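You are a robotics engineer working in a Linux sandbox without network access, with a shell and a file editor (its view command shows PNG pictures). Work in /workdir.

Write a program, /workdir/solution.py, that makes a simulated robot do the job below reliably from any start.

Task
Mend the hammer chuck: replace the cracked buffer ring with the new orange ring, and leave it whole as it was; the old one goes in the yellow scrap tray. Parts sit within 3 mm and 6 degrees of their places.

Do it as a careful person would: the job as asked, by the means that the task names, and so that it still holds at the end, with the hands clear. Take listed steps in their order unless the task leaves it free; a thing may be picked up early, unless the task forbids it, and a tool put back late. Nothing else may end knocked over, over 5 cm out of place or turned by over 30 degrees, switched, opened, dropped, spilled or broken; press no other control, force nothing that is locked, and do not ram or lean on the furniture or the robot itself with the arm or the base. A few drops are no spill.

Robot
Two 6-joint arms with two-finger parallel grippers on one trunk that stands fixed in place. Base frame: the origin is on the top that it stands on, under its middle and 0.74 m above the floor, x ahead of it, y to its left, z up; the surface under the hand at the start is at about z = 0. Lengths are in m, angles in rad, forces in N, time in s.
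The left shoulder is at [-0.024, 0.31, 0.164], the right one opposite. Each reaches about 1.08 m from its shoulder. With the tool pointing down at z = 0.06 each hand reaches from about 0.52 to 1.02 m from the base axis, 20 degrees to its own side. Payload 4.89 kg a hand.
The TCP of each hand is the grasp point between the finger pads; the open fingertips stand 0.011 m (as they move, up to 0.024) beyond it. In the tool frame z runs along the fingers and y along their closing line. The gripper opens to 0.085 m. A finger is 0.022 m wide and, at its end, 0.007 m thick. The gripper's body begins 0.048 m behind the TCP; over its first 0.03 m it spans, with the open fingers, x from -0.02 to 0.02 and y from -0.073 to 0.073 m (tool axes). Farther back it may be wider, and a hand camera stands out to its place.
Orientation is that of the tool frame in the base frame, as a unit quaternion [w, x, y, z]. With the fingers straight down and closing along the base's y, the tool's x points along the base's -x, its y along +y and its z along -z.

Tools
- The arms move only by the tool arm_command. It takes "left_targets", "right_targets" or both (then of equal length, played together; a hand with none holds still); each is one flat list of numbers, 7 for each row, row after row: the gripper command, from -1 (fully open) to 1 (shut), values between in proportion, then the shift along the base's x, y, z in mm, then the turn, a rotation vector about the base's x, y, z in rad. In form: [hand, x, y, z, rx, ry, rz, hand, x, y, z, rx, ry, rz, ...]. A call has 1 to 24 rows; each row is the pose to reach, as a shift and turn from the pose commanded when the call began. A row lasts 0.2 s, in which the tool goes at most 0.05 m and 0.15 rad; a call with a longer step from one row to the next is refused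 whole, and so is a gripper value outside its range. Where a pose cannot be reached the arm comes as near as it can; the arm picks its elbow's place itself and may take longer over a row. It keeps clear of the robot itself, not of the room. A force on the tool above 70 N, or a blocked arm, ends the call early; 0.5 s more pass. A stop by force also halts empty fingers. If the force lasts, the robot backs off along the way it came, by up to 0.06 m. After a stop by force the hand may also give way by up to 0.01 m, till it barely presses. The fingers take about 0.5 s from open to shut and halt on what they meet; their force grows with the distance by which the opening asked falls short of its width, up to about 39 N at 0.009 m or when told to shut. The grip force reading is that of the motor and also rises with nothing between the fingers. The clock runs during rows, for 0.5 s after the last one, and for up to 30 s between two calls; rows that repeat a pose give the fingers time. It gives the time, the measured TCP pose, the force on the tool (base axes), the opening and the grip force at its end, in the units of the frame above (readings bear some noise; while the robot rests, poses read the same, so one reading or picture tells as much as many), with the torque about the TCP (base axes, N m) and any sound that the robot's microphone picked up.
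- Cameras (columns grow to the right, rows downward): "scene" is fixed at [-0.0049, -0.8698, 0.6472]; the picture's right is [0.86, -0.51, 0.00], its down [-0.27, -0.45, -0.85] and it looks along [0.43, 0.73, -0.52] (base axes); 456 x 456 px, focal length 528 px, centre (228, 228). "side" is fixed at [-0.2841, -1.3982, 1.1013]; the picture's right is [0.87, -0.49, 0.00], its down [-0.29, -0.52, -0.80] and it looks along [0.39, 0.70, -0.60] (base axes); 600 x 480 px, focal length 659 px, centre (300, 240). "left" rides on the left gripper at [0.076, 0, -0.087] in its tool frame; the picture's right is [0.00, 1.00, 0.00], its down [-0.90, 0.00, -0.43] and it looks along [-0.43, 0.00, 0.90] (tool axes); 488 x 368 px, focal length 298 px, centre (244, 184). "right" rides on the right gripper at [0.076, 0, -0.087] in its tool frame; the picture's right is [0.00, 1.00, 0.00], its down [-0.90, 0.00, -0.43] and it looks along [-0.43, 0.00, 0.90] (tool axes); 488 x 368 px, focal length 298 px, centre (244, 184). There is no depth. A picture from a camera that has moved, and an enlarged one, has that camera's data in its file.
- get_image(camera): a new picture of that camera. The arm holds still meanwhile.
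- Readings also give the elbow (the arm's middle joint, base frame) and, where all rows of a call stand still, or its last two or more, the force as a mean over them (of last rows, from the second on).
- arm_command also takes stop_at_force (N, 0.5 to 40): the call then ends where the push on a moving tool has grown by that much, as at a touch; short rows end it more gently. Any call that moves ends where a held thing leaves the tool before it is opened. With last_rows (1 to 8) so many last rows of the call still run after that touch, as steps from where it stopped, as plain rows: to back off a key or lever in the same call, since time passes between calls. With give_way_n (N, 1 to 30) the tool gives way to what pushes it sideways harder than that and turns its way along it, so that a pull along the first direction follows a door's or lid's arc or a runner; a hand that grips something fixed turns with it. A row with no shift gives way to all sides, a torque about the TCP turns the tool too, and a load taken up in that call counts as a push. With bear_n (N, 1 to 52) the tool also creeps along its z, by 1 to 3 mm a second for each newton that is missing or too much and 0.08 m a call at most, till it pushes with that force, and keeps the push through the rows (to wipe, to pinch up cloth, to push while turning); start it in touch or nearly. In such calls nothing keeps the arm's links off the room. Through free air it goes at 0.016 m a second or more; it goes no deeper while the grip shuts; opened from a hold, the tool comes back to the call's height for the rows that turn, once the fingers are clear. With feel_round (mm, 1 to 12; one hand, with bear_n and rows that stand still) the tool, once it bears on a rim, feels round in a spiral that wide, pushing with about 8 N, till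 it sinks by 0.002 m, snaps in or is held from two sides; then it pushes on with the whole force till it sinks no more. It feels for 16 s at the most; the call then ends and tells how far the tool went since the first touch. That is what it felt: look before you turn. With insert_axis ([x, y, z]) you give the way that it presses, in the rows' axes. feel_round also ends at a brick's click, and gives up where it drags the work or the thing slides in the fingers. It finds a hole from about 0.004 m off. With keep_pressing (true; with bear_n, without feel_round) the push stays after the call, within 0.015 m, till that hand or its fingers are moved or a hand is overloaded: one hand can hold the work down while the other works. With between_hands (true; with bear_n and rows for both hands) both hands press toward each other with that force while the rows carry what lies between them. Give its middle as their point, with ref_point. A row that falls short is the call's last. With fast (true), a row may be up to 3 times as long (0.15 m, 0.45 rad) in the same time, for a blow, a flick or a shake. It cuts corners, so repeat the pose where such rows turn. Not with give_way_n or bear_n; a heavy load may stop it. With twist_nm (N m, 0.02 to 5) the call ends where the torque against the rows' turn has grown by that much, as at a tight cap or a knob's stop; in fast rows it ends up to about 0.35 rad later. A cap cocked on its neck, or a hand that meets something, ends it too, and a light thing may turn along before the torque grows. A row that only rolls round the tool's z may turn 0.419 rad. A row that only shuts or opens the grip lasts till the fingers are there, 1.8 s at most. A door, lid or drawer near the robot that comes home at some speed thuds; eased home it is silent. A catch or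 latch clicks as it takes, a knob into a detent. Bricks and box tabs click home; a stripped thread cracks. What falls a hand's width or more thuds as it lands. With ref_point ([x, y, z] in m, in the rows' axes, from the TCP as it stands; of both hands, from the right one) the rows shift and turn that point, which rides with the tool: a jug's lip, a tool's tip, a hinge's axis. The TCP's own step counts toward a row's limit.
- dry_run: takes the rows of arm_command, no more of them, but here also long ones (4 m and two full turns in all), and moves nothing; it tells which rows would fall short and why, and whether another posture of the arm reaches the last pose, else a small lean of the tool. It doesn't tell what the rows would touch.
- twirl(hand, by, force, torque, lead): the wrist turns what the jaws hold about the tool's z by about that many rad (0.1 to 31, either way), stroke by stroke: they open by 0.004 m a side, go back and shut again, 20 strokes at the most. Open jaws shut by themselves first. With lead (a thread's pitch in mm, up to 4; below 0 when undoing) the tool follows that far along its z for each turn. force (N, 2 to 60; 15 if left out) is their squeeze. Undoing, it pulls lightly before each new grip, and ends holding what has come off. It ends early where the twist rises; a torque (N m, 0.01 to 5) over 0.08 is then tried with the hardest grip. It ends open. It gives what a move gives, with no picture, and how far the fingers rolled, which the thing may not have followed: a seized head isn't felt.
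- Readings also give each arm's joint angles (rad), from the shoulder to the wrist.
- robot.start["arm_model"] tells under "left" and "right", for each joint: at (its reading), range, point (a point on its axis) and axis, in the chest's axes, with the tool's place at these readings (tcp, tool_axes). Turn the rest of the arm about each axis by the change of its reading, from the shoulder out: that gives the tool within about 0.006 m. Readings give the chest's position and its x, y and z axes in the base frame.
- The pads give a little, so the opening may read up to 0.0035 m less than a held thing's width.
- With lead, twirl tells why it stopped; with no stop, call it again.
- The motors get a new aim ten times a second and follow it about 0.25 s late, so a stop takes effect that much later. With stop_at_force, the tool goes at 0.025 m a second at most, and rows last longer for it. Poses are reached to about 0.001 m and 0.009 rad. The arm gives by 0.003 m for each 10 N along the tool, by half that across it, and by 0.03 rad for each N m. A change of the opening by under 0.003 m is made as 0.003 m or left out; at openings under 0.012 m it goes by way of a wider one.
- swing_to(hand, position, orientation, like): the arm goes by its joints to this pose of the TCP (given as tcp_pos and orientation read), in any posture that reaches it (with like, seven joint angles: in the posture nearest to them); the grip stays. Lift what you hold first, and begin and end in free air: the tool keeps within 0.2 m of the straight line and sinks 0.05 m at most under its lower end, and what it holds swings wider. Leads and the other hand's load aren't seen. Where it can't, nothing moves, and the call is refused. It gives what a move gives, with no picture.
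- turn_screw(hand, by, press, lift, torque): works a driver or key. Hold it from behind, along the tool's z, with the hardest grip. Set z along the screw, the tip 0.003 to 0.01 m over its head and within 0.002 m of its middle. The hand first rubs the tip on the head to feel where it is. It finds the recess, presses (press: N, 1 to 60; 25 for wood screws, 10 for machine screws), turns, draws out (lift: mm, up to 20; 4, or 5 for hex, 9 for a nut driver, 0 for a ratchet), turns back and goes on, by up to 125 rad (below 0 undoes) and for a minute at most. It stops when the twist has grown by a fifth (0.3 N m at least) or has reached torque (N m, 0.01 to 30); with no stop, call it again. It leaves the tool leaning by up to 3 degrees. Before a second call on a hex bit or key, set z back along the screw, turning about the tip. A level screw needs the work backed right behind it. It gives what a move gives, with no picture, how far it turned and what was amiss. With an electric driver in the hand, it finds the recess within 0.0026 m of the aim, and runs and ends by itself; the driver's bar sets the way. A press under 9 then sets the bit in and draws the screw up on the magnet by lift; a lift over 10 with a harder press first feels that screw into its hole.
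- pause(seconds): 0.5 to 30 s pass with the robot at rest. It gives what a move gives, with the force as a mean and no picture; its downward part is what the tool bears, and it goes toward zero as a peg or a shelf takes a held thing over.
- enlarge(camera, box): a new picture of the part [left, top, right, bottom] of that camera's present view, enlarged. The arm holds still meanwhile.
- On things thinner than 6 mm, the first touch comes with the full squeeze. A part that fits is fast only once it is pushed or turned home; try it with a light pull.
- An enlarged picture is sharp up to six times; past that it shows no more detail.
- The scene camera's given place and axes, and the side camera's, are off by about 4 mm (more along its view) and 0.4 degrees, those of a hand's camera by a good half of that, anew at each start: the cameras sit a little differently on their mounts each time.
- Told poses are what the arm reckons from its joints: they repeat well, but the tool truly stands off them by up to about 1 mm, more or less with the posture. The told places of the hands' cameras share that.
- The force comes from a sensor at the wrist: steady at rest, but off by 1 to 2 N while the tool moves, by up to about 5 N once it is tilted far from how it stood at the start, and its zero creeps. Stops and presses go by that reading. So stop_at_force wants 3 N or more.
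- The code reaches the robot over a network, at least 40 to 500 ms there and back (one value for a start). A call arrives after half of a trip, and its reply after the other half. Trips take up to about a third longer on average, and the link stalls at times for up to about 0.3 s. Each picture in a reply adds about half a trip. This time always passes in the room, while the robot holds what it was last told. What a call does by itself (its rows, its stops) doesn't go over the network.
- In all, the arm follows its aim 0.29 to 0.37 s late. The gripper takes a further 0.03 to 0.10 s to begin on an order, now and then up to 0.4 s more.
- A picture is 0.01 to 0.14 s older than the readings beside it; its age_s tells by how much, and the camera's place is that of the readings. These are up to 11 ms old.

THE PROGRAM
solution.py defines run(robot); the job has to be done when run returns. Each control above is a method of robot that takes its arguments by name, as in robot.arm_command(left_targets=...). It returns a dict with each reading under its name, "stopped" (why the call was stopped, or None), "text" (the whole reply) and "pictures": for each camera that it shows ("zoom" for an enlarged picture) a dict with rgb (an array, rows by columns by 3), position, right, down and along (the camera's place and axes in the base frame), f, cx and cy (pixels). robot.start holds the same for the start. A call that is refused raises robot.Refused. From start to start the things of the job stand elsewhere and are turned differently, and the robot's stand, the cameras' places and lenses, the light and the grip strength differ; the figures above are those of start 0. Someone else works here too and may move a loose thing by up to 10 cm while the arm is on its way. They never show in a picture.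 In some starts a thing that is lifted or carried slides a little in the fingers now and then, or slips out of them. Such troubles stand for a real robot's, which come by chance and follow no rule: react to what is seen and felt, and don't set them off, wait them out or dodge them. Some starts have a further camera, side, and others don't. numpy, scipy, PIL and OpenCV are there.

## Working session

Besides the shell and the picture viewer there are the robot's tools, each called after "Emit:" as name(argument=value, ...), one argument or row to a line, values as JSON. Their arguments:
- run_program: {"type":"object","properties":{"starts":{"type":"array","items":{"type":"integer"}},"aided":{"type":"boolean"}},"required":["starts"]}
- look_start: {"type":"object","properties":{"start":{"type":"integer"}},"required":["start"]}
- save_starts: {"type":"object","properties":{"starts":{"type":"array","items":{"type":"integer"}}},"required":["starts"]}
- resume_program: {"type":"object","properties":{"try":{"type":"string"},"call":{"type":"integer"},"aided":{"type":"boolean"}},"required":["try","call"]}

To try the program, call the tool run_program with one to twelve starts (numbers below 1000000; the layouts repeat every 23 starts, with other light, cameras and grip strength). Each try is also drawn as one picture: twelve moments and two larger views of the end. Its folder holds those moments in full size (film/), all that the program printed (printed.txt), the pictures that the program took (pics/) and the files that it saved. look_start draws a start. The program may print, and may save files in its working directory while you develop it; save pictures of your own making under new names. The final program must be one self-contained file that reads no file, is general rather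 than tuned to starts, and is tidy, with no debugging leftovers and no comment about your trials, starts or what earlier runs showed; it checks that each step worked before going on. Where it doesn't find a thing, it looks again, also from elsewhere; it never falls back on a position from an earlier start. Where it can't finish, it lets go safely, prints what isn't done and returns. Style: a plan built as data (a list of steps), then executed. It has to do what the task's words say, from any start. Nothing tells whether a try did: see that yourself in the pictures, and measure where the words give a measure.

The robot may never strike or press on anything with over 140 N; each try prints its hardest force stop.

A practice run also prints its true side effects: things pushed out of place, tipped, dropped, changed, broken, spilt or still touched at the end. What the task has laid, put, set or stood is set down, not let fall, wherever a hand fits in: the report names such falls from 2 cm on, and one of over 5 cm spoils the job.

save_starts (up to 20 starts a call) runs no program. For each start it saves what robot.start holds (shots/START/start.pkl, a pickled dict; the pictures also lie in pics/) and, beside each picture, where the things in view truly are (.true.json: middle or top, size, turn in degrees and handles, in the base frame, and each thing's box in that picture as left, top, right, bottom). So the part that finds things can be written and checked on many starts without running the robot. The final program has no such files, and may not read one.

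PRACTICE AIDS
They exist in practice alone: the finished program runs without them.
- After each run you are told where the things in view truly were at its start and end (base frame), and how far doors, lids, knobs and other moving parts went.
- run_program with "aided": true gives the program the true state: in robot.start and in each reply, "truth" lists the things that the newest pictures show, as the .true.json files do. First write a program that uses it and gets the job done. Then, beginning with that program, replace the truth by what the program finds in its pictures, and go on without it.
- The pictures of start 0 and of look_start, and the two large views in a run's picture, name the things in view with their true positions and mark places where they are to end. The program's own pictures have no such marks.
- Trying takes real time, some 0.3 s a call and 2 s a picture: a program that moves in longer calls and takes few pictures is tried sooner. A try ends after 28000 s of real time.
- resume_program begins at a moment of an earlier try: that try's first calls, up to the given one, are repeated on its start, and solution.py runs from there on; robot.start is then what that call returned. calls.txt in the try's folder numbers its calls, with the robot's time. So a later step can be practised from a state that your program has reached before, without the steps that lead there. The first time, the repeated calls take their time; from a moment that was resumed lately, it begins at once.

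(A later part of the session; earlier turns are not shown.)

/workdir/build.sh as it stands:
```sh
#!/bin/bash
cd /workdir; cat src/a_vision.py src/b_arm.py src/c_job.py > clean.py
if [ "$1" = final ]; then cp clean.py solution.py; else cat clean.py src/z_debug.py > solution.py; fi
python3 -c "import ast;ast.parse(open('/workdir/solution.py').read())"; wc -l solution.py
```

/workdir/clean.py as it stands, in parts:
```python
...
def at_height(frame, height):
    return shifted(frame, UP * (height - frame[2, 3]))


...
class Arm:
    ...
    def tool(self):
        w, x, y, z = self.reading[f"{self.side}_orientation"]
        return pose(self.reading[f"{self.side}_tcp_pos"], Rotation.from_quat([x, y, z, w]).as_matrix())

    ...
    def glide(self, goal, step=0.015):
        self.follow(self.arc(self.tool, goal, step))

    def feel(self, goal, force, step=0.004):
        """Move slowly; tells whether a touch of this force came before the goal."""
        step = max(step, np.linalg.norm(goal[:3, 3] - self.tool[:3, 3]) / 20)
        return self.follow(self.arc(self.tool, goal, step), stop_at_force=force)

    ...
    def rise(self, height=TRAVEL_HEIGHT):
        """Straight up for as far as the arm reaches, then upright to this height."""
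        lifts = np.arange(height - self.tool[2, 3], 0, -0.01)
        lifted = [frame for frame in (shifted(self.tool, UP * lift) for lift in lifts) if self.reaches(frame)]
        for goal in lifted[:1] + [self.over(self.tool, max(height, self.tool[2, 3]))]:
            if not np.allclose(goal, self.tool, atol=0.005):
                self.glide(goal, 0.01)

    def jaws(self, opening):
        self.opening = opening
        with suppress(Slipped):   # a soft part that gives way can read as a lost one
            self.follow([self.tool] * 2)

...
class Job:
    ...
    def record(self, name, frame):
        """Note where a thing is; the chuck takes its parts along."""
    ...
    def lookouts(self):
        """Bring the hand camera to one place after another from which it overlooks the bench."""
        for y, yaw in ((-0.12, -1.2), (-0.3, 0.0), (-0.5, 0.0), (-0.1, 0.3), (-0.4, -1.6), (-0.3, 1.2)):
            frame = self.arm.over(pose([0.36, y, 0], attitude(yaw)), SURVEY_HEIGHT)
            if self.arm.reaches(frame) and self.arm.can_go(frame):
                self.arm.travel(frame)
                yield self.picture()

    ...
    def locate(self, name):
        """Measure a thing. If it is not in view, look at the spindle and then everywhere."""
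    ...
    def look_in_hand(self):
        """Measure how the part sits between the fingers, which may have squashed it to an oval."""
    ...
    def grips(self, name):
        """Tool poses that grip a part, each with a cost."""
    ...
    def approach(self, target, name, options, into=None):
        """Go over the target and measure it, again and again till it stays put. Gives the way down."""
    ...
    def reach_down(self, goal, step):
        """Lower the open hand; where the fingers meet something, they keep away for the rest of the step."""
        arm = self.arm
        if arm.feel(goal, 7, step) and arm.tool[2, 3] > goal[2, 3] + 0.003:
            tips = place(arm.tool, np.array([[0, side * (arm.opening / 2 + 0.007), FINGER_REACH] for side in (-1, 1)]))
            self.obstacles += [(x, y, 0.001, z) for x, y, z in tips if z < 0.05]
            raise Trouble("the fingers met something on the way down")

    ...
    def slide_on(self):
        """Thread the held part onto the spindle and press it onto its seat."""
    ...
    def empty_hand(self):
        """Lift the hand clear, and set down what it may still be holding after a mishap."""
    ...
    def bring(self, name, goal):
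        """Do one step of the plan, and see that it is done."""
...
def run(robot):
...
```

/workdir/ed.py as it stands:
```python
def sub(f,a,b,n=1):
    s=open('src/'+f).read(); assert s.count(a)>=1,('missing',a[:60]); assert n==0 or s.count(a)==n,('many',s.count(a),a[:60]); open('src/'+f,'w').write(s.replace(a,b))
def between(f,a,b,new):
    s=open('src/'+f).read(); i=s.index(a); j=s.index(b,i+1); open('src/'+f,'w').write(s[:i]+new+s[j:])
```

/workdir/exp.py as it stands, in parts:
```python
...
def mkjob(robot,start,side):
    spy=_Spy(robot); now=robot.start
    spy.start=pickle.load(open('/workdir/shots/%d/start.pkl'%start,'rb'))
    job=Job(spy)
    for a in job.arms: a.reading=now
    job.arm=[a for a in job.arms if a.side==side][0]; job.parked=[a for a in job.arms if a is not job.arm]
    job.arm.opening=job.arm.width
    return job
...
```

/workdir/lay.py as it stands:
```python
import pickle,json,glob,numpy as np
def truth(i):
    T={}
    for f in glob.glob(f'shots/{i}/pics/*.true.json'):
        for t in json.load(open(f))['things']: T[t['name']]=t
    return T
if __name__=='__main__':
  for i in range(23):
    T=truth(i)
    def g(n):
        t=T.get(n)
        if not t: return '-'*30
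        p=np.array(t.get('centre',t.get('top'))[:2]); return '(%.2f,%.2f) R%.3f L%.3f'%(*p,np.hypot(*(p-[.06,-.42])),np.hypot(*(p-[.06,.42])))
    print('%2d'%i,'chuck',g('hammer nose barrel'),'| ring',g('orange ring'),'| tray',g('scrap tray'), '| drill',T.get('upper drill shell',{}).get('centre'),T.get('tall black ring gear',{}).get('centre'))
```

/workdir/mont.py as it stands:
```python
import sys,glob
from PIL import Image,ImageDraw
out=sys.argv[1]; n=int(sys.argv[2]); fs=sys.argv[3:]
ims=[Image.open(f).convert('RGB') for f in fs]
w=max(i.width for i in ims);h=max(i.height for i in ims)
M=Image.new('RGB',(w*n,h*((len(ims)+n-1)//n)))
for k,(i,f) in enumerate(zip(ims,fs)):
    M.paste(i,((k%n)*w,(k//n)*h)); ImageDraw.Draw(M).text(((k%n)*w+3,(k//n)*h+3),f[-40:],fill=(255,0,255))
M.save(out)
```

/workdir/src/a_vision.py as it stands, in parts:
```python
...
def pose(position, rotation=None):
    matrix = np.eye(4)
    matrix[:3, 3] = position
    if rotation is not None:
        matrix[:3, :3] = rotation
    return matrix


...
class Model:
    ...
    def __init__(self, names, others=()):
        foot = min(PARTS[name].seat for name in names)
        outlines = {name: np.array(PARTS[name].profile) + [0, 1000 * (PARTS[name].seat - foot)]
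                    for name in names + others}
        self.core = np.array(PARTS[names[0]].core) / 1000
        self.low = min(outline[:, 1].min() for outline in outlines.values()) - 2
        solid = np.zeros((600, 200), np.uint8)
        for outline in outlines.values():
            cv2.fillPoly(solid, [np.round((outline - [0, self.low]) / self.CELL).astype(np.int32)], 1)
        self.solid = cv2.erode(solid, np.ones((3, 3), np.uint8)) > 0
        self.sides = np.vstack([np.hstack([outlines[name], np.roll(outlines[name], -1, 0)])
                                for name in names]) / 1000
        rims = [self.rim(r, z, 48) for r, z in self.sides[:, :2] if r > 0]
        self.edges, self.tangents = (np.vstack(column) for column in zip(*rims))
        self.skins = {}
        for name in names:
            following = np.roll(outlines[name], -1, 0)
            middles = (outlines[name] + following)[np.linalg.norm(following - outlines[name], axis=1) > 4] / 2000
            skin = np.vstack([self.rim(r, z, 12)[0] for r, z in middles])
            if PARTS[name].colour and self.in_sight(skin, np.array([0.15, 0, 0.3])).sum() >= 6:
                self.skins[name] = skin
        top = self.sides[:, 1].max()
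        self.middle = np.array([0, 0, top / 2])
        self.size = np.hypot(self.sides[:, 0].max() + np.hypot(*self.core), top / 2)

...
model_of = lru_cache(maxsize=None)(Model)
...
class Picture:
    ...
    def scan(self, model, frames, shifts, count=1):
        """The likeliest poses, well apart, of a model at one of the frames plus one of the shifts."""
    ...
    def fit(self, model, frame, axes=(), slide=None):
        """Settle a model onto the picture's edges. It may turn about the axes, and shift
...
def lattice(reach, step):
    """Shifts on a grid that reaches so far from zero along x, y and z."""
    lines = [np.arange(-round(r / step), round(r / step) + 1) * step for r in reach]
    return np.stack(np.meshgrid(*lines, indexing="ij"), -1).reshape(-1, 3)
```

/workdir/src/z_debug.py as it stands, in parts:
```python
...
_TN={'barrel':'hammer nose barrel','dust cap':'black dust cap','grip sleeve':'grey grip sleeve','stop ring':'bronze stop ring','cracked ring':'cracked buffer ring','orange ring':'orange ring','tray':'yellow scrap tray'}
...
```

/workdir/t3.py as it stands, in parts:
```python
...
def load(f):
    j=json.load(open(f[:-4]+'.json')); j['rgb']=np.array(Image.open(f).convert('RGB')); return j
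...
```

```bash
cd /workdir && python3 - <<'E'
from ed import *
sub('src/a_vision.py',"""        self.skins = {}
        for name in names:
""","""        self.skins = {}
        for name in names if len(names) == 1 or not others else ():   # of a covered stack only edges count
""")
E
cat > t7.py <<'E'
import sys,re,glob; sys.path.insert(0,'src')
from t3 import *
ST={'dust cap':('barrel','cracked ring','stop ring','grip sleeve'),'grip sleeve':('barrel','cracked ring','stop ring'),'stop ring':('barrel','cracked ring'),'cracked ring':('barrel',),'orange ring':('barrel',)}
B={1:(.205,-.333),3:(.381,-.355),4:(.291,-.411),5:(.429,-.356),8:(.395,-.346),12:(.361,-.224)}
for s,b in B.items():
    d=f'runs/021_start{s}'; n=None; k=0
    for l in open(d+'/log.txt'):
        m=re.match(r'\s+#(\d+) enlarge (\w+)',l)
        if m: n=int(m[1])
        m=re.match(r"spot_on_spindle \['(.*?)'\] (\w+)",l)
        if m and k<14:
            k+=1
            z=Picture(load(f'{d}/pics/{n:03d}_zoom.png')); mod=model_of(ST[m[1]],(m[1],))
            g=z.scan(mod,[pose([b[0]+.004,b[1]-.005,0])],lattice((.015,.015,0),.001)); f=z.fit(mod,g[0])
            print(s,n,m[1],m[2],np.round(1000*(f.frame[:3,3]-[*b,0]),1),'%.2f'%f.shape)
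E
python3 t7.py
```

```text
Traceback (most recent call last):
  File "<stdin>", line 2, in <module>
  File "/workdir/ed.py", line 2, in sub
    s=open('src/'+f).read(); assert s.count(a)>=1,('missing',a[:60]); assert n==0 or s.count(a)==n,('many',s.count(a),a[:60]); open('src/'+f,'w').write(s.replace(a,b))
      ~~~~^^^^^^^^^^
FileNotFoundError: [Errno 2] No such file or directory: 'src/src/a_vision.py'
Traceback (most recent call last):
  File "/workdir/t7.py", line 13, in <module>
    z=Picture(load(f'{d}/pics/{n:03d}_zoom.png')); mod=model_of(ST[m[1]],(m[1],))
              ~~~~^^^^^^^^^^^^^^^^^^^^^^^^^^^^^^
  File "/workdir/t3.py", line 6, in load
    j=json.load(open(f[:-4]+'.json')); j['rgb']=np.array(Image.open(f).convert('RGB')); return j
                ~~~~^^^^^^^^^^^^^^^^
FileNotFoundError: [Errno 2] No such file or directory: 'runs/021_start1/pics/020_zoom.json'
```

```bash
cd /workdir && python3 - <<'E'
from ed import *
sub('a_vision.py',"""        self.skins = {}
        for name in names:
""","""        self.skins = {}
        for name in names if len(names) == 1 or not others else ():   # of a covered stack only edges count
""")
E
ls runs/021_start1/pics | grep png | head -30 | tr '\n' ' '; grep -m12 "enlarge\|get_im" runs/021_start1/log.txt; grep -m14 "enlarge\|get_im" runs/021_start1/calls.txt | cut -c1-100
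```

```text
000_left.png 000_right.png 000_scene.png 000_side.png 001_scene.png 002_zoom.png 003_scene.png 004_zoom.png 005_scene.png 006_zoom.png 010_left.png 013_left.png 017_left.png 022_left.png 023_zoom.png 026_left.png 027_zoom.png 031_left.png 032_zoom.png 036_left.png 037_zoom.png 042_left.png 043_zoom.png 047_left.png 048_zoom.png 052_left.png 053_zoom.png 061_left.png 062_zoom.png 066_left.png    #1 get_image scene
   #2 enlarge scene
   #3 get_image scene
   #4 enlarge scene
   #5 get_image scene
   #6 enlarge scene
   #9 get_image left
   #12 get_image left
   #15 get_image left
   #19 get_image left
   #20 enlarge left
   #23 get_image left
1 0.1 s get_image
2 0.7 s enlarge
3 1.2 s get_image
4 1.9 s enlarge
5 2.5 s get_image
6 3.5 s enlarge
9 8.4 s get_image
12 12.7 s get_image
15 15.5 s get_image
19 23.4 s get_image
20 23.7 s enlarge
23 26.2 s get_image
24 26.6 s enlarge
27 30.1 s get_image
```

```bash
cd /workdir && python3 - <<'E'
s=open('t7.py').read()
s=s.replace("n=None; k=0","n=-1; k=0; Z=sorted(glob.glob(d+'/pics/*_zoom.png'),key=lambda x:int(x.split('/')[-1].split('_')[0]))").replace("if m: n=int(m[1])","if m: n+=1").replace("load(f'{d}/pics/{n:03d}_zoom.png')","load(Z[n])").replace("if m and k<14","if m and k<11 and n<len(Z)")
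open('t7.py','w').write(s)
E
python3 t7.py
```

```text
1 3 dust cap True [1.9 0.6 0.9] 0.73
1 4 dust cap True [1.9 0.6 1.4] 0.70
1 9 dust cap True [-0.1  1.3  1.2] 0.76
1 12 grip sleeve True [ 1.6  0.7 -0.9] 0.77
1 15 stop ring True [ 1.3  0.6 -0.5] 0.82
1 18 cracked ring True [ 1.5  0.7 -0.7] 0.81
1 31 orange ring True [-0.3  1.1 -0.3] 0.82
1 37 stop ring False [-0.   1.  -0.6] 0.82
3 15 dust cap True [-0.4  1.3 -1.1] 0.72
3 21 dust cap True [-1.4  0.4  1.2] 0.72
3 24 grip sleeve True [-1.4  1.2 -0.5] 0.77
3 27 stop ring True [-0.8  1.5 -0.8] 0.81
3 30 cracked ring True [-0.9  1.5 -0.6] 0.81
3 31 cracked ring False [-1.2  1.5 -0.4] 0.81
3 47 orange ring True [-0.2  0.3 -0.6] 0.85
3 53 stop ring True [-0.5  1.2 -0.8] 0.82
3 59 grip sleeve True [-0.8  1.6 -0.1] 0.79
3 68 dust cap True [-1.2  1.6  1.7] 0.71
4 3 dust cap True [-0.4  0.2  1.7] 0.71
4 4 dust cap True [-0.3  0.5  1.8] 0.72
4 10 dust cap True [-0.9  1.1 -0. ] 0.70
4 13 grip sleeve True [-0.3  0.5  0.3] 0.77
4 16 stop ring True [-0.   0.3  0. ] 0.78
4 19 cracked ring True [-0.1 -0.2 -0.2] 0.78
4 35 orange ring True [-2.1 -0.  -0. ] 0.83
4 41 stop ring True [-2.4 -0.3 -0.1] 0.84
4 47 grip sleeve True [-1.9 -0.2  0.2] 0.79
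4 57 dust cap True [-1.9 -0.3  1.6] 0.73
5 3 dust cap True [ 0.1 -2.9  0.8] 0.71
5 9 dust cap True [1.5 2.5 2.5] 0.74
5 12 grip sleeve True [ 2.4 -0.4  1.2] 0.73
5 15 stop ring True [ 2.  -0.5  1.2] 0.76
5 16 stop ring True [ 2.2 -0.5  1.1] 0.78
8 3 dust cap True [-2.1 -1.3  2.3] 0.72
8 9 dust cap True [ 1.5 -0.5  1.6] 0.72
8 12 grip sleeve True [-0.9 -2.   3.1] 0.71
8 15 stop ring False [-0.7 -2.   2.8] 0.75
8 17 stop ring False [-1.  -1.9  2.9] 0.75
8 20 stop ring False [-0.9 -2.1  3. ] 0.76
8 26 cracked ring False [-0.8 -2.   2.7] 0.74
8 30 cracked ring False [-0.8 -2.2  2.6] 0.73
8 35 cracked ring False [-0.7 -2.1  2.9] 0.74
8 78 cracked ring False [ 2.8 -2.6 -1.1] 0.75
8 89 cracked ring False [ 2.8 -1.9 -1.2] 0.78
12 3 dust cap True [-0.4  1.5  5. ] 0.76
12 4 dust cap True [-0.1  1.1  2.7] 0.76
12 10 dust cap True [-0.6  1.1  2.7] 0.72
12 13 grip sleeve True [-0.6  1.1  3.2] 0.79
12 16 stop ring False [-0.4  1.3  3.2] 0.79
12 18 stop ring False [-0.4  1.2  3.2] 0.79
12 21 stop ring False [-0.5  1.4  3.2] 0.78
12 27 stop ring False [ 0.4 -7.6 -0.3] 0.74
12 40 stop ring True [0.7 1.5 1.5] 0.82
12 41 stop ring True [0.6 1.5 1.1] 0.82
12 44 cracked ring True [0.8 1.  1.3] 0.79
```

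```bash
cd /workdir && for s in 8 12; do grep -n -B3 "^spot \['stop ring'\] True" runs/021_start$s/log.txt | cut -c1-150 | head -24; echo; done; python3 - <<'E'
import sys; sys.path.insert(0,'src')
from lay import truth
T=truth(12)
for n,t in T.items(): print(n,{k:v for k,v in t.items() if k in('size','centre')})
E
```

```text
207-fit [] (405.1 -336.7 4.0) shape 0.08 col 0.00 az0.909 0.1s
208-fit [] (409.5 -336.6 3.8) shape 0.04 col 0.00 az0.867 0.1s
209-fit [] (403.2 -340.1 8.8) shape 0.05 col 0.00 az0.957 0.1s
210:spot ['stop ring'] True (443.6 -246.8 4.5) az1.00 ERR(48.6 99.2 -76.5) tilt0 3 1.2s

177-fit [] (223.5 151.4 21.9) shape 0.66 col 0.41 az-0.014 0.1s
178-fit [] (220.6 152.2 18.1) shape 0.29 col 0.46 az-0.229 0.1s
179-fit [] (223.5 151.2 19.9) shape 0.66 col 0.43 az-0.017 0.1s
180:spot ['stop ring'] True (216.9 142.9 23.4) az0.00 ERR(-144.1 366.9 -57.6) tilt0 3 1.0s
--
302-   #186 get_image right
303-   #187 enlarge right
304-fit [] (235.1 -195.7 -0.3) shape 0.96 col 0.68 az1.000 0.1s
305:spot ['stop ring'] True (235.1 -195.8 4.5) az1.00 ERR(-0.9 0.2 -0.5) tilt0 2 0.2s
--
461-   #288 get_image right
462-   #289 enlarge right
463-fit [] (235.3 -195.8 0.2) shape 0.96 col 0.78 az1.000 0.1s
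464:spot ['stop ring'] True (235.3 -195.8 4.5) az1.00 ERR(-0.7 0.2 -0.5) tilt0 2 0.2s
--
466-   #291 get_image right
467-   #292 enlarge right
468-fit [] (234.9 -195.5 0.1) shape 0.94 col 0.88 az1.000 0.1s
469:spot ['stop ring'] True (235.0 -195.5 4.5) az1.00 ERR(-1.0 0.5 -0.5) tilt0 2 0.2s

hammer nose barrel {'centre': [0.361, -0.224, 0.064], 'size': [0.092, 0.092, 0.128]}
orange ring {'centre': [0.186, -0.331, 0.007], 'size': [0.048, 0.048, 0.014]}
grey grip sleeve {'centre': [0.361, -0.224, 0.083], 'size': [0.058, 0.058, 0.05]}
black dust cap {'centre': [0.361, -0.224, 0.12], 'size': [0.044, 0.044, 0.024]}
scrap tray {'size': [0.114, 0.084]}
short bronze ring gear {'centre': [0.416, -0.6, 0.007], 'size': [0.081, 0.056, 0.014]}
gearbox end cover {'centre': [0.503, -0.6, 0.008], 'size': [0.081, 0.056, 0.016]}
yellow scrap tray {'centre': [0.471, -0.37, 0.015], 'size': [0.12, 0.09, 0.03]}
tall black ring gear {'centre': [0.326, -0.6, 0.01], 'size': [0.081, 0.056, 0.02]}
upper drill shell {'centre': [0.392, 0.118, 0.012], 'size': [0.142, 0.18, 0.024]}
large ball bearing {'centre': [0.426, -0.73, 0.005], 'size': [0.032, 0.032, 0.009]}
hammer chuck leaflet {'centre': [0.634, -0.233, 0.133], 'size': [0.42, 0.193, 0.265]}
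gearbox housing {'centre': [0.336, -0.72, 0.038], 'size': [0.081, 0.056, 0.075]}
drill battery {'centre': [0.259, 0.165, 0.024], 'size': [0.05, 0.067, 0.048]}
```

```bash
cd /workdir && grep -n "" runs/021_start3/log.txt | sed -n '/bring \[.stop ring., .bench/,/bring \[.cracked/p' | cut -c1-170 | grep -v "get_image\|enlarge\|:fit" | head -50
```

```text
196:bring ['stop ring', 'bench'] (None, 'right') 0.9s
197:take_over [] (None, 'right') 0.0s
198:   #127 t175 r (460.3 -456.1 189.6) F [-0.5, 0.1, -0.5] w61.7 gf0.0   
199:choose ['cracked ring'] (380.0 -354.5 85.5) yaw 0.52 tilt (0.0 -0.0 0.0) 0.0s
200:   #129 t178 r (381.0 -355.0 189.9) F [0.4, 0.0, 0.1] w61.7 gf0.1   
205:spot_on_spindle ['cracked ring'] True (379.9 -354.4 69.0) az1.00 ERR(-0.1 0.6 0.0) tilt0 2 0.2s
206:   #132 t179 r (379.7 -354.2 189.8) F [0.1, 0.0, 0.1] w61.7 gf0.1   
207:   #133 t184 r (379.7 -354.1 86.3) F [0.3, 0.0, -0.3] w61.7 gf0.1 {'stop_at_force': 7}  
208:   #134 t186 r (379.9 -354.3 86.4) F [1.0, -1.5, 0.6] w47.5 gf2.2   
209:   #135 t191 r (379.2 -354.3 189.0) F [-0.3, 0.1, -0.7] w47.3 gf0.8 {'stop_at_force': 25}  
210:   #136 t192 r (379.4 -354.4 190.7) F [-0.4, 0.1, -0.3] w47.3 gf0.8   
211:   #137 t193 r (379.4 -354.4 190.5) F [-0.4, 0.1, -0.2] w0.0 gf32.3  stopped in row 1 (right hand): the held thing left the tool; the commanded pose is now the 
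212:look_in_hand [] TROUBLE the fingers are empty
213:pick ['cracked ring'] TROUBLE the fingers are empty
214:   #138 t194 r (379.4 -354.4 190.5) F [-0.5, 0.1, -0.3] w0.0 gf32.0   
215:   #139 t196 r (379.4 -354.4 190.5) F [-0.4, 0.0, -0.2] w60.5 gf0.1   
220:spot_on_spindle ['cracked ring'] False (379.1 -354.2 173.1) az1.00 ERR(5.1 -45.2 139.1) tilt90 1 0.3s
223:spot ['cracked ring'] True (372.9 -308.8 33.4) az0.00 ERR(-1.1 0.2 -0.6) tilt90 1 0.2s
224:take_over [] (None, 'right') 0.0s
225:   #143 t198 r (379.4 -354.4 190.5) F [-0.5, 0.0, -0.2] w60.5 gf0.1   
226:choose ['cracked ring'] (371.1 -300.5 47.5) yaw -1.36 tilt (-30.3 -6.5 0.0) 0.0s
227:   #145 t203 r (371.3 -300.7 190.0) F [-0.3, -0.2, 0.2] w60.5 gf0.1   
239:spot ['cracked ring'] True (373.4 -308.2 34.4) az0.00 ERR(-0.6 0.8 0.4) tilt90 1 0.9s
240:   #148 t209 r (371.9 -300.0 98.5) F [0.7, 1.5, 0.2] w60.5 gf0.0 {'stop_at_force': 7}  
244:spot ['cracked ring'] True (373.7 -309.4 33.7) az0.00 ERR(-0.3 -0.4 -0.3) tilt90 1 0.2s
245:   #151 t210 r (371.1 -301.2 98.6) F [0.7, 1.5, -0.2] w60.5 gf0.1   
246:   #152 t215 r (372.7 -301.0 48.6) F [0.8, 0.8, 0.5] w60.5 gf0.1 {'stop_at_force': 7}  
247:   #153 t216 r (372.7 -301.0 48.6) F [0.7, 0.8, 0.5] w46.8 gf0.7   
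248:   #154 t220 r (372.1 -300.8 190.1) F [0.9, 1.1, -0.3] w46.8 gf0.6   
249:   #155 t222 r (373.1 -300.6 189.6) F [-0.1, 0.5, -0.3] w46.8 gf1.2   
250:   #156 t224 r (373.2 -300.6 189.8) F [-0.1, 0.1, -0.1] w28.1 gf38.2   
254:look_in_hand [] cracked ring hold (-5.7 -0.1 24.1) lean 59.3 w28.1 ERR(0.7 0.3 0.7) tilt59 0.2s
255:pick ['cracked ring'] (None, 'right') 1.4s
256:choose ['cracked ring', 'tray'] (174.0 -611.4 46.6) yaw -1.46 tilt (5.9 3.5 -0.0) 0.0s
257:   #160 t229 r (179.7 -661.1 190.1) F [0.2, -0.1, 0.0] w28.1 gf38.4   
261:spot ['tray'] True (170.0 -597.9 15.0) az1.00 ERR(1.0 0.1 0.0) tilt0 1 0.5s
262:choose ['cracked ring', 'tray'] (172.1 -601.4 45.8) yaw -1.46 tilt (8.8 5.4 -0.0) 0.0s
263:   #164 t231 r (177.2 -651.7 189.6) F [0.2, 0.3, -0.4] w28.1 gf38.7   
267:spot ['tray'] True (168.7 -597.3 15.0) az1.00 ERR(-0.3 0.7 -0.0) tilt0 1 0.5s
268:   #167 t233 r (179.4 -614.6 189.3) F [-0.1, -0.3, 0.0] w28.1 gf38.9   
269:   #168 t238 r (170.8 -600.2 96.8) F [-0.6, 0.2, 0.2] w28.1 gf38.7 {'stop_at_force': 8}  
270:   #169 t243 r (170.9 -601.4 45.6) F [-0.1, -0.7, 0.9] w28.1 gf38.7 {'stop_at_force': 4} stopped in row 20 (right hand): the force on the tool changed by as much as w
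271:   #170 t244 r (170.9 -601.3 45.6) F [-0.4, -0.3, 0.3] w55.7 gf0.0   
272:   #171 t248 r (171.4 -601.0 190.1) F [-0.4, -0.3, -0.4] w55.9 gf0.1   
273:   #172 t250 r (179.2 -616.6 190.1) F [0.1, -0.1, -0.1] w55.7 gf0.1   
274:discard [] (None, 'right') 1.1s
278:spot ['tray'] True (171.7 -597.5 15.0) az1.00 ERR(2.7 0.5 0.0) tilt0 1 0.4s
282:spot ['cracked ring'] True (169.9 -611.2 11.0) az1.00 ERR(-0.1 0.8 0.0) tilt0 1 0.2s
283:bring ['cracked ring', 'tray'] (None, 'right') 4.5s
```

```bash
cd /workdir && head -30 exp.py; sed -n '118,128p' runs/021_start3/calls.txt | cut -c1-120; grep -h "cracked ring hold\|orange ring hold\|dust cap hold" runs/021_start{1,3,4,12}/log.txt | cut -c1-120
```

```text
import pickle, dataclasses
def mkjob(robot,start,side):
    spy=_Spy(robot); now=robot.start
    spy.start=pickle.load(open('/workdir/shots/%d/start.pkl'%start,'rb'))
    job=Job(spy)
    for a in job.arms: a.reading=now
    job.arm=[a for a in job.arms if a.side==side][0]; job.parked=[a for a in job.arms if a is not job.arm]
    job.arm.opening=job.arm.width
    return job
def run(robot):
    job=mkjob(robot,5,'right'); arm=job.arm; name='orange ring'
    job.stack=['barrel']; job.record('barrel',pose([.428,-.356,0])); job.record(name,pose([.345,-.17,0]))
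    out=open('out.txt','w')
    def P(*a): print(*a,file=out,flush=True)
    def C(): return np.array(_T[_TN[name]]['centre'])
    def S(): t=_T[_TN[name]]; return 'w%.1f gf%.1f z%.0f hold%.0f tilt %s'%(1000*arm.width,arm.reading['right_grip_force'],1000*C()[2],1000*(arm.tool[2,3]-C()[2])+7,t['tilt'])
    def feel(goal,f,step):
        try: arm.feel(goal,f,step)
        except Slipped: P('   (left the tool)'); feel(goal,f,step)
    job.calibrate('barrel')
    for off in ((1.2,0),(-1.2,0),(0,1.2),(0,-1.2),(2,0),(-2,0),(1.2,1.2),(-1.2,-1.2),(0,0),(0,2),(3,0)):
          try:
            job.picture(); job.held=None; job.where[name]=pose(C()-UP*0.007)
            job.pick(name)
            hover,_,low=job.approach('barrel',name,lambda: job.deliveries(name,'spindle',arm),'barrel')
            job.look_in_hand()
            R=attitude(yaw_and_tilt(low)[0],job.upright_lean()); foot=R@job.hold[:3,3]
            at=lambda h,x=0: pose(job.where['barrel'][:3,3]+UP*h-foot+R[:,:2]@off/1000+x*R[:,0],R)
            arm.glide(at(0.16)); arm.glide(at(0.134))
            feel(at(0.121),6,0.002)
118 154.8 s arm_command
119 160.3 s arm_command
120 165.3 s arm_command
121 166.9 s arm_command
122 171.2 s arm_command
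123 172.3 s arm_command
124 173.4 s arm_command
125 173.5 s get_image
126 173.6 s enlarge
127 175.2 s arm_command
128 175.3 s dry_run
look_in_hand [] dust cap hold (0.5 0.2 24.3) lean 0.6 w43.5 ERR(-0.3 0.2 0.3) tilt0 0.2s
look_in_hand [] cracked ring hold (-0.5 0.4 34.9) lean -0.6 w28.9 ERR(-1.2 0.6 0.6) tilt1 0.2s
look_in_hand [] orange ring hold (-0.1 0.5 23.0) lean -0.9 w46.7 ERR(0.1 1.0 -0.8) tilt0 0.2s
look_in_hand [] orange ring hold (-0.1 -0.2 22.5) lean -0.7 w46.7 ERR(-0.0 -0.3 -1.3) tilt0 0.2s
look_in_hand [] orange ring hold (-0.3 -0.2 23.0) lean -0.6 w47.5 ERR(0.6 -0.1 -0.5) tilt0 0.2s
look_in_hand [] orange ring hold (-0.5 -0.0 23.5) lean -0.2 w48.1 ERR(-0.4 0.4 0.1) tilt0 0.2s
look_in_hand [] dust cap hold (-0.9 -0.1 24.6) lean 1.1 w43.7 ERR(-1.6 -0.0 0.4) tilt0 0.2s
look_in_hand [] cracked ring hold (-5.7 -0.1 24.1) lean 59.3 w28.1 ERR(0.7 0.3 0.7) tilt59 0.2s
look_in_hand [] orange ring hold (-0.1 -0.2 23.5) lean -0.7 w47.3 ERR(0.6 -0.8 0.1) tilt1 0.2s
look_in_hand [] orange ring hold (0.3 -0.1 23.5) lean -0.7 w47.3 ERR(1.2 -0.2 0.2) tilt0 0.2s
look_in_hand [] orange ring hold (0.0 -0.1 23.4) lean -0.7 w47.3 ERR(0.6 0.0 0.2) tilt1 0.2s
look_in_hand [] orange ring hold (-0.3 -0.2 23.7) lean -0.0 w48.0 ERR(0.7 -0.2 0.8) tilt1 0.2s
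look_in_hand [] dust cap hold (-1.3 0.7 25.2) lean 1.1 w41.5 ERR(0.5 0.3 1.2) tilt0 0.2s
look_in_hand [] dust cap hold (-1.4 0.5 25.4) lean 1.4 w41.5 ERR(0.2 0.1 0.7) tilt0 0.2s
look_in_hand [] dust cap hold (-0.1 0.5 24.5) lean -0.5 w43.7 ERR(1.1 0.8 0.1) tilt1 0.2s
look_in_hand [] dust cap hold (-0.8 0.7 25.2) lean 0.6 w43.7 ERR(0.4 0.8 1.0) tilt1 0.2s
look_in_hand [] dust cap hold (-0.3 0.7 24.6) lean 0.1 w43.7 ERR(0.8 0.7 0.2) tilt1 0.2s
look_in_hand [] dust cap hold (-0.0 1.3 25.3) lean 0.3 w43.9 ERR(-0.1 1.7 0.6) tilt0 0.2s
look_in_hand [] cracked ring hold (0.1 -0.6 36.0) lean -6.3 w30.0 ERR(0.4 -0.2 0.5) tilt6 0.2s
look_in_hand [] orange ring hold (0.0 -1.2 24.4) lean -0.2 w47.3 ERR(-0.3 -1.4 0.6) tilt0 0.2s
look_in_hand [] orange ring hold (-1.4 -0.6 24.0) lean -0.1 w47.3 ERR(-1.9 -0.8 0.2) tilt0 0.2s
look_in_hand [] orange ring hold (-1.3 -0.1 20.9) lean 2.8 w47.3 ERR(-1.8 -0.3 0.3) tilt3 0.2s
look_in_hand [] orange ring hold (0.4 -0.1 15.8) lean 3.0 w47.5 ERR(-0.9 -0.5 -0.6) tilt4 0.2s
look_in_hand [] orange ring hold (-1.1 -0.5 17.2) lean 9.2 w47.5 ERR(-1.0 -0.3 -0.6) tilt10 0.2s
look_in_hand [] orange ring hold (1.1 -0.2 17.6) lean 0.6 w47.5 ERR(-0.7 -0.2 -1.0) tilt1 0.2s
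look_in_hand [] dust cap hold (-0.8 -0.4 25.6) lean 0.8 w42.5 ERR(-2.4 0.1 0.8) tilt1 0.2s
look_in_hand [] dust cap hold (-0.5 -0.5 25.6) lean 0.6 w42.5 ERR(-1.9 -0.1 0.8) tilt1 0.3s
look_in_hand [] dust cap hold (-0.4 -0.1 24.6) lean 5.4 w43.9 ERR(-0.9 0.1 0.6) tilt6 0.3s
look_in_hand [] dust cap hold (-0.2 -0.7 24.7) lean 5.4 w43.9 ERR(-1.6 -0.1 0.3) tilt5 0.2s
look_in_hand [] dust cap hold (-0.1 -0.4 24.8) lean 1.1 w43.9 ERR(-1.5 -0.4 0.1) tilt1 0.2s
look_in_hand [] dust cap hold (0.3 -0.5 25.0) lean -0.3 w43.9 ERR(-1.7 -0.3 -0.1) tilt0 0.2s
look_in_hand [] dust cap hold (0.0 0.1 25.5) lean 0.2 w43.9 ERR(-1.6 0.1 0.9) tilt0 0.2s
look_in_hand [] cracked ring hold (0.1 0.5 28.6) lean -3.6 w31.2 ERR(-0.5 0.1 -0.6) tilt3 0.2s
look_in_hand [] orange ring hold (-5.4 0.5 25.9) lean 28.4 w47.5 ERR(0.2 0.8 -0.6) tilt29 0.2s
look_in_hand [] orange ring hold (-0.5 0.5 24.3) lean -0.1 w48.0 ERR(0.4 0.9 -0.2) tilt0 0.2s
look_in_hand [] orange ring hold (-0.5 0.4 24.3) lean -0.1 w48.0 ERR(0.3 1.3 0.1) tilt0 0.2s
look_in_hand [] orange ring hold (-0.5 0.3 24.5) lean -0.1 w48.0 ERR(0.7 1.0 0.1) tilt0 0.2s
look_in_hand [] orange ring hold (-0.3 0.4 24.3) lean 0.2 w48.0 ERR(0.2 1.0 0.2) tilt0 0.2s
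look_in_hand [] dust cap hold (-2.1 0.4 24.1) lean 9.8 w42.4 ERR(-0.4 0.7 -0.2) tilt8 0.2s
look_in_hand [] dust cap hold (-1.0 0.4 25.2) lean 1.2 w42.4 ERR(-0.5 0.6 0.3) tilt0 0.2s
look_in_hand [] dust cap hold (-0.4 0.7 25.5) lean 1.0 w42.4 ERR(-0.4 1.4 -0.0) tilt0 0.2s
look_in_hand [] dust cap hold (0.7 0.5 24.3) lean 0.2 w43.7 ERR(0.7 0.4 -0.8) tilt1 0.2s
look_in_hand [] dust cap hold (-0.3 0.5 24.9) lean 0.8 w43.7 ERR(0.4 0.6 -0.2) tilt1 0.2s
look_in_hand [] dust cap hold (0.6 0.3 24.7) lean 0.3 w43.7 ERR(0.8 0.7 -0.2) tilt1 0.2s
```

```bash
cd /workdir && cp exp.py exp_old.py && python3 - <<'E'
s=open('exp.py').read()
s=s[:s.index('def run(robot)')]+'''def run(robot):
    job=mkjob(robot,3,'right'); arm=job.arm; name='cracked ring'
    job.stack=['barrel']; job.record('barrel',pose([.3799,-.3544,0])); job.record(name,pose([.3799,-.3544,0.062]))
    out=open('out.txt','w')
    def P(*a): print(*a,file=out,flush=True)
    def C(): job.robot.get_image(camera='right'); return np.array(_T[_TN[name]]['centre'])
    def S(): c=C(); t=_T[_TN[name]]; return 'w%.1f gf%.1f z%.0f hold%.0f tilt %s F%s'%(1000*arm.width,arm.reading['right_grip_force'],1000*c[2],1000*(arm.tool[2,3]-c[2])+7,t['tilt'],arm.reading['right_force'])
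    base=arm.tool.copy()
    for mode in ('light','hard','light','hard'):
        P('==',mode)
        arm.jaws(0.0468 if mode=='light' else 0); P(S())
        for z in (0.1,0.115,0.13):
            arm.feel(at_height(base,z),25); P(S())
        if mode=='hard': arm.jaws(0.0468); P('loosened',S())
        arm.feel(at_height(base,0.135),25); P(S())
        arm.feel(at_height(base,0.095),25); arm.jaws(0.062); arm.feel(base,7)
    P('== exit')
    arm.jaws(0); arm.feel(at_height(base,0.138),25); P(S()); arm.jaws(0.0468); P(S())
    for z in (0.142,0.146,0.15,0.154,0.158,0.165,0.19):
        arm.feel(at_height(base,z),25); P(S())
'''
open('exp.py','w').write(s)
E
./build.sh >/dev/null; cat clean.py src/z_debug.py exp.py > solution.py
```

```text
(no output)
```

Emit:
resume_program(
  try="021_start3",
  call=133,
  aided=true,
)

```text
start 3: the program ran to its end; ended at 264 s after 75 calls; force stops 0; side effects: none; picture: runs/022_start3/film.png
truly, at the start (base frame, m): hammer nose barrel middle [0.381, -0.355, 0.064], turned -127.0 degrees; orange ring middle [0.36, -0.529, 0.007], turned -161.0 degrees; grey grip sleeve middle [0.381, -0.355, 0.083], turned -127.0 degrees; black dust cap middle [0.381, -0.355, 0.12], turned -127.0 degrees; scrap tray top [0.169, -0.598, 0.004], turned -174.0 degrees; tall black ring gear middle [0.326, -0.8, 0.01], turned -90.0 degrees; upper drill shell middle [0.392, -0.082, 0.012], turned -90.0 degrees; grey terminal block middle [0.491, 0.015, 0.015], turned -90.0 degrees; short bronze ring gear middle [0.416, -0.8, 0.007], turned -90.0 degrees; green control board middle [0.491, 0.075, 0.016], turned -90.0 degrees; gearbox housing middle [0.336, -0.92, 0.038], turned -90.0 degrees; cordless drill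 leaflet middle [0.637, 0.145, 0.133], turned -90.0 degrees; blue capacitor middle [0.491, 0.13, 0.015], turned -90.0 degrees; lower drill shell middle [0.337, 0.116, 0.018], turned -90.0 degrees; large ball bearing middle [0.426, -0.93, 0.005], turned -90.0 degrees; gearbox end cover middle [0.503, -0.8, 0.008], turned -90.0 degrees
truly, at the end (base frame, m): hammer nose barrel middle [0.38, -0.354, 0.064], turned -127.0 degrees; orange ring middle [0.36, -0.529, 0.007], turned -161.0 degrees; bronze stop ring middle [0.46, -0.456, 0.005], turned -127.0 degrees; grey grip sleeve middle [0.429, -0.231, 0.025], turned -172.0 degrees; black dust cap middle [0.295, -0.261, 0.012], turned -172.0 degrees; cracked buffer ring middle [0.38, -0.354, 0.069], turned -128.0 degrees; scrap tray top [0.169, -0.598, 0.004], turned -174.0 degrees; hammer chuck leaflet middle [0.628, -0.346, 0.133], turned -90.0 degrees; upper drill shell middle [0.392, -0.082, 0.012], turned -90.0 degrees; drill motor middle [0.494, 0.21, 0.018], turned -90.0 degrees; cordless drill leaflet middle [0.637, 0.145, 0.133], turned -90.0 degrees; yellow scrap tray middle [0.169, -0.598, 0.015], turned -174.0 degrees; blue capacitor middle [0.491, 0.13, 0.015], turned -90.0 degrees; lower drill shell middle [0.337, 0.116, 0.018], turned -90.0 degrees; drill battery middle [0.259, -0.035, 0.024], turned -90.0 degrees; green control board middle [0.491, 0.075, 0.016], turned -90.0 degrees
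```

```bash
cd /workdir && cat $(ls -d runs/022*)/out.txt
```

```text
== light
w47.5 gf3.2 z69 hold24 tilt 0 F[0.9, -1.6, 0.7]
w47.5 gf2.5 z82 hold24 tilt 1 F[0.1, -0.1, -0.5]
w47.5 gf2.8 z97 hold25 tilt 1 F[0.1, -0.1, -0.7]
w47.5 gf3.1 z111 hold26 tilt 2 F[-2.2, -1.9, -2.1]
w47.5 gf2.4 z118 hold25 tilt 4 F[-0.4, 0.1, -0.5]
== hard
w47.5 gf39.6 z69 hold25 tilt 0 F[-0.2, -0.5, 0.2]
w47.5 gf39.9 z82 hold25 tilt 0 F[0.0, 0.0, -0.7]
w47.5 gf39.8 z98 hold24 tilt 0 F[-0.3, 0.0, -0.5]
w47.5 gf39.8 z112 hold25 tilt 0 F[-0.5, 0.2, -0.4]
loosened w46.3 gf0.0 z69 hold68 tilt 0 F[-0.1, 0.2, -0.5]
w46.3 gf0.1 z69 hold73 tilt 0 F[-0.1, 0.0, -0.2]
== light
w47.5 gf2.2 z69 hold25 tilt 0 F[-0.2, 0.5, 0.4]
w47.5 gf2.5 z82 hold24 tilt 0 F[-0.2, 0.3, -0.1]
w47.5 gf2.7 z97 hold25 tilt 0 F[0.1, 0.4, -0.5]
w47.5 gf3.0 z113 hold24 tilt 0 F[-0.5, -0.1, -0.7]
w47.5 gf2.6 z117 hold25 tilt 0 F[-0.2, -0.1, -0.3]
== hard
w47.5 gf39.7 z69 hold24 tilt 0 F[0.3, 0.5, 0.4]
w47.5 gf39.3 z83 hold24 tilt 0 F[0.1, -0.7, -0.4]
w47.5 gf39.7 z98 hold24 tilt 0 F[0.2, 0.3, 0.0]
w47.5 gf39.4 z114 hold23 tilt 0 F[0.1, 0.4, 0.3]
loosened w46.3 gf0.0 z69 hold68 tilt 0 F[-0.1, 0.1, 0.2]
w46.3 gf0.1 z69 hold73 tilt 0 F[0.2, 0.5, 0.1]
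== exit
w47.5 gf39.8 z121 hold24 tilt 0 F[-0.1, 0.6, -0.3]
w46.3 gf0.1 z69 hold76 tilt 0 F[-0.1, 0.4, 0.0]
w46.3 gf0.1 z69 hold80 tilt 0 F[0.0, 0.5, 0.2]
w46.3 gf0.1 z69 hold84 tilt 0 F[0.0, 0.2, 0.2]
w46.3 gf0.1 z69 hold88 tilt 0 F[-0.2, 0.0, 0.2]
w46.3 gf0.0 z69 hold92 tilt 0 F[-0.3, 0.5, -0.3]
w46.3 gf0.0 z69 hold96 tilt 0 F[-0.2, 0.3, -0.4]
w46.3 gf0.1 z69 hold103 tilt 0 F[-0.4, 0.2, -0.4]
w46.3 gf0.1 z69 hold128 tilt 0 F[-0.1, 0.0, -0.2]
```

```bash
cd /workdir && python3 - <<'E'
s=open('exp.py').read()
s=s[:s.index('def run(robot)')]+'''def run(robot):
    job=mkjob(robot,3,'right'); arm=job.arm; name='cracked ring'
    job.stack=['barrel',name]; job.record('barrel',pose([.3799,-.3544,0]))
    for n,p in (('stop ring',(.46,-.456)),('grip sleeve',(.429,-.231)),('dust cap',(.295,-.261)),('orange ring',(.36,-.529))): job.record(n,pose([*p,0]))
    out=open('out.txt','w')
    def P(*a): print(*a,file=out,flush=True)
    def C(): job.robot.get_image(camera='right'); return np.array(_T[_TN[name]]['centre'])
    def S(): c=C(); t=_T[_TN[name]]; return 'w%.1f gf%.1f z%.0f hold%.0f tilt %s'%(1000*arm.width,arm.reading['right_grip_force'],1000*c[2],1000*(arm.tool[2,3]-c[2])+7,t['tilt'])
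    arm.rise(); list(islice(job.lookouts(),3))
    for rep in range(3):
      for depth,ask,fast in ((23.5,46.8,0),(16,46.8,0),(23.5,46,0),(23.5,45,0),(16,46,0),(23.5,46.8,1)):
        try:
            arm.jaws(0.062)
            _,above,low=job.approach(name,name,lambda: job.grips(name))
            low=at_height(low,0.062+depth/1000)
            arm.glide(at_height(low,above[2,3])); job.reach_down(low,0.003); arm.jaws(ask/1000)
            s0=S(); job.stack=['barrel']; job.held,job.hold=name,np.linalg.inv(arm.tool)@job.where[name]
            for z in (0.11,0.19):
                for k in range(3):
                    try:
                        arm.glide(at_height(low,z),0.04) if fast and z>0.15 else arm.feel(at_height(low,z),25); break
                    except Slipped: s0+=' LEFT'
                s0+=' | '+S()
            P(depth,ask,fast,s0,_T[_TN['barrel']]['centre'])
            job.look_in_hand(); job.slide_on()
        except Trouble as e: P('   trouble',e)
        try:
            job.empty_hand(); job.locate(name)
            if name not in job.stack: job.bring(name,'spindle')
        except Trouble as e: P('   trouble2',e); return
'''
open('exp.py','w').write(s)
E
cat clean.py src/z_debug.py exp.py > solution.py
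```

```text
(no output)
```

Emit:
resume_program(
  try="021_start3",
  call=133,
  aided=true,
)

```text
start 3: the program ran to its end; ended at 652 s after 360 calls; force stops 0; side effects: th barrel is still touched; th old buffer is still touched; picture: runs/023_start3/film.png
truly, at the start (base frame, m): hammer nose barrel middle [0.381, -0.355, 0.064], turned -127.0 degrees; orange ring middle [0.36, -0.529, 0.007], turned -161.0 degrees; grey grip sleeve middle [0.381, -0.355, 0.083], turned -127.0 degrees; black dust cap middle [0.381, -0.355, 0.12], turned -127.0 degrees; scrap tray top [0.169, -0.598, 0.004], turned -174.0 degrees; tall black ring gear middle [0.326, -0.8, 0.01], turned -90.0 degrees; upper drill shell middle [0.392, -0.082, 0.012], turned -90.0 degrees; grey terminal block middle [0.491, 0.015, 0.015], turned -90.0 degrees; short bronze ring gear middle [0.416, -0.8, 0.007], turned -90.0 degrees; green control board middle [0.491, 0.075, 0.016], turned -90.0 degrees; gearbox housing middle [0.336, -0.92, 0.038], turned -90.0 degrees; cordless drill leaflet middle [0.637, 0.145, 0.133], turned -90.0 degrees; blue capacitor middle [0.491, 0.13, 0.015], turned -90.0 degrees; lower drill shell middle [0.337, 0.116, 0.018], turned -90.0 degrees; large ball bearing middle [0.426, -0.93, 0.005], turned -90.0 degrees; gearbox end cover middle [0.503, -0.8, 0.008], turned -90.0 degrees
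truly, at the end (base frame, m): hammer nose barrel middle [0.361, -0.3, 0.314], turned -44.0 degrees; orange ring middle [0.36, -0.529, 0.007], turned -161.0 degrees; bronze stop ring middle [0.46, -0.456, 0.005], turned -127.0 degrees; grey grip sleeve middle [0.429, -0.231, 0.025], turned -172.0 degrees; black dust cap middle [0.295, -0.261, 0.012], turned -172.0 degrees; cracked buffer ring middle [0.361, -0.3, 0.32], turned -51.0 degrees; scrap tray top [0.169, -0.598, 0.004], turned -174.0 degrees; drill motor middle [0.494, 0.21, 0.018], turned -90.0 degrees; cordless drill leaflet middle [0.637, 0.145, 0.133], turned -90.0 degrees; hammer chuck leaflet middle [0.631, -0.347, 0.133], turned -90.0 degrees; blue capacitor middle [0.491, 0.13, 0.015], turned -90.0 degrees; upper drill shell middle [0.392, -0.082, 0.012], turned -90.0 degrees; lower drill shell middle [0.337, 0.116, 0.018], turned -90.0 degrees; green control board middle [0.491, 0.075, 0.016], turned -90.0 degrees; trigger switch middle [0.251, 0.338, 0.016], turned -90.0 degrees; drill battery middle [0.259, -0.035, 0.024], turned -90.0 degrees
```

```bash
cd /workdir && cat $(ls -d runs/023*)/out.txt
```

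```text
23.5 46.8 0 w47.5 gf2.6 z69 hold24 tilt 0 | w47.5 gf2.4 z91 hold26 tilt 3 | w47.3 gf1.2 z165 hold32 tilt 1 [0.38, -0.355, 0.064]
   trouble it is not seen between the fingers
16 46.8 0 w48.0 gf2.5 z69 hold18 tilt 0 | w48.0 gf2.7 z97 hold17 tilt 0 | w47.3 gf0.6 z178 hold19 tilt 2 [0.38, -0.355, 0.064]
23.5 46 0 w48.0 gf7.5 z69 hold24 tilt 0 | w48.0 gf7.1 z93 hold24 tilt 0 | w46.1 gf0.9 z171 hold26 tilt 2 [0.38, -0.355, 0.064]
   trouble it slipped out of the fingers
23.5 45 0 w48.0 gf14.3 z69 hold24 tilt 0 | w48.0 gf14.3 z93 hold24 tilt 0 LEFT | w44.9 gf0.1 z69 hold128 tilt 0 [0.38, -0.354, 0.064]
   trouble it is not seen between the fingers
16 46 0 w48.0 gf19.2 z70 hold17 tilt 1 | w48.0 gf19.0 z100 hold17 tilt 2 | w48.0 gf18.8 z179 hold18 tilt 1 [0.381, -0.354, 0.174]
   trouble it is not seen between the fingers
   trouble2 there is no free place on the bench
```

```bash
cd /workdir && grep -n -B6 -m2 "look_in_hand.*TROUBLE" runs/023_start3/log.txt | cut -c1-150; grep -c . runs/023_start3/log.txt; ls runs/023_start3/pics | grep zoom.png | head -12 | tr '\n' ' '
```

```text
62-fit [] (380.1 -354.4 -0.1) shape 0.70 col 1.00 az1.000 0.1s
63-spot ['barrel'] True (380.1 -354.4 64.0) az1.00 ERR(0.1 0.6 0.0) tilt0 1 0.2s
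64-   #56 get_image right
65-   #57 enlarge right
66-   #58 enlarge right
67-fit [] (356.8 -313.4 148.9) shape 0.02 col 0.18 az0.504 0.1s
68:look_in_hand [] TROUBLE it is not seen between the fingers
--
394-   #253 t509 r (380.2 -354.0 168.0) F [0.1, 0.6, -0.1] w44.9 gf0.0 {'stop_at_force': 25} stopped in row 16 (right hand): the held thing left the t
395-   #254 t511 r (379.8 -354.0 190.2) F [-0.2, 0.4, -0.1] w44.9 gf0.1 {'stop_at_force': 25}  
396-   #255 get_image right
397-   #256 get_image right
398-   #257 enlarge right
399-   #258 enlarge right
400:look_in_hand [] TROUBLE it is not seen between the fingers
515
176_zoom.png 180_zoom.png 184_zoom.png 188_zoom.png 194_zoom.png 198_zoom.png 202_zoom.png 213_zoom.png 217_zoom.png 219_zoom.png 220_zoom.png 225_zoom.png 
```

```bash
cd /workdir && sed -n '44,78p' runs/023_start3/log.txt | cut -c1-170; python3 mont.py /tmp/m.png 3 runs/023_start3/pics/{213,217,220}_zoom.png
```

```text
fit [] (380.1 -354.4 63.3) shape 0.76 col 0.92 az1.000 0.1s
spot_on_spindle ['cracked ring'] True (380.1 -354.4 69.0) az1.00 ERR(0.1 0.6 0.0) tilt0 2 0.3s
   #42 t230 r (380.2 -354.7 189.7) F [0.2, 0.1, 0.0] w61.7 gf0.1   
   #43 t235 r (380.5 -354.5 85.8) F [0.1, 0.4, 0.6] w61.7 gf0.1 {'stop_at_force': 7}  
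   #44 t237 r (380.5 -354.5 85.7) F [0.1, 0.1, 0.2] w47.5 gf2.6   
   #45 get_image right
   #46 t239 r (379.9 -353.9 110.1) F [-0.8, 1.3, -0.7] w47.5 gf2.4 {'stop_at_force': 25}  
   #47 get_image right
   #48 t244 r (379.5 -354.4 189.8) F [-0.5, 0.2, -0.7] w47.3 gf1.2 {'stop_at_force': 25}  
   #49 get_image right
   #50 get_image right
   #51 enlarge right
fit [] (379.9 -355.1 158.7) shape 0.82 col 0.90 az1.000 0.1s
look_in_hand [] cracked ring hold (0.8 0.0 31.1) lean 0.8 w47.3 ERR(0.2 0.2 -1.7) tilt1 0.2s
choose ['cracked ring', 'barrel'] (380.1 -354.4 85.5) yaw 2.09 tilt (0.0 -0.0 0.0) 0.0s
   #53 t246 r (355.2 -311.3 190.4) F [0.1, 0.1, 0.2] w46.8 gf0.0   
   #54 get_image right
   #55 enlarge right
fit [] (380.1 -354.4 -0.1) shape 0.70 col 1.00 az1.000 0.1s
spot ['barrel'] True (380.1 -354.4 64.0) az1.00 ERR(0.1 0.6 0.0) tilt0 1 0.2s
   #56 get_image right
   #57 enlarge right
   #58 enlarge right
fit [] (356.8 -313.4 148.9) shape 0.02 col 0.18 az0.504 0.1s
look_in_hand [] TROUBLE it is not seen between the fingers
slide_on [] TROUBLE it is not seen between the fingers
   #59 t249 r (355.3 -311.4 190.4) F [0.1, 0.1, 0.4] w0.0 gf30.4   
   #60 t251 r (355.3 -311.4 190.3) F [0.2, 0.1, 0.3] w60.7 gf0.1   
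   #61 get_image right
   #62 enlarge right
fit [] (352.0 -289.3 4.7) shape 0.53 col 0.79 az1.000 0.1s
fit [] (351.2 -287.2 12.8) shape 0.60 col 0.76 az0.864 0.1s
fit [] (350.7 -287.7 10.6) shape 0.56 col 0.83 az0.902 0.1s
fit [] (350.8 -288.2 11.9) shape 0.65 col 0.81 az0.898 0.1s
fit [] (353.0 -290.3 6.8) shape 0.80 col 0.90 az0.963 0.1s
```

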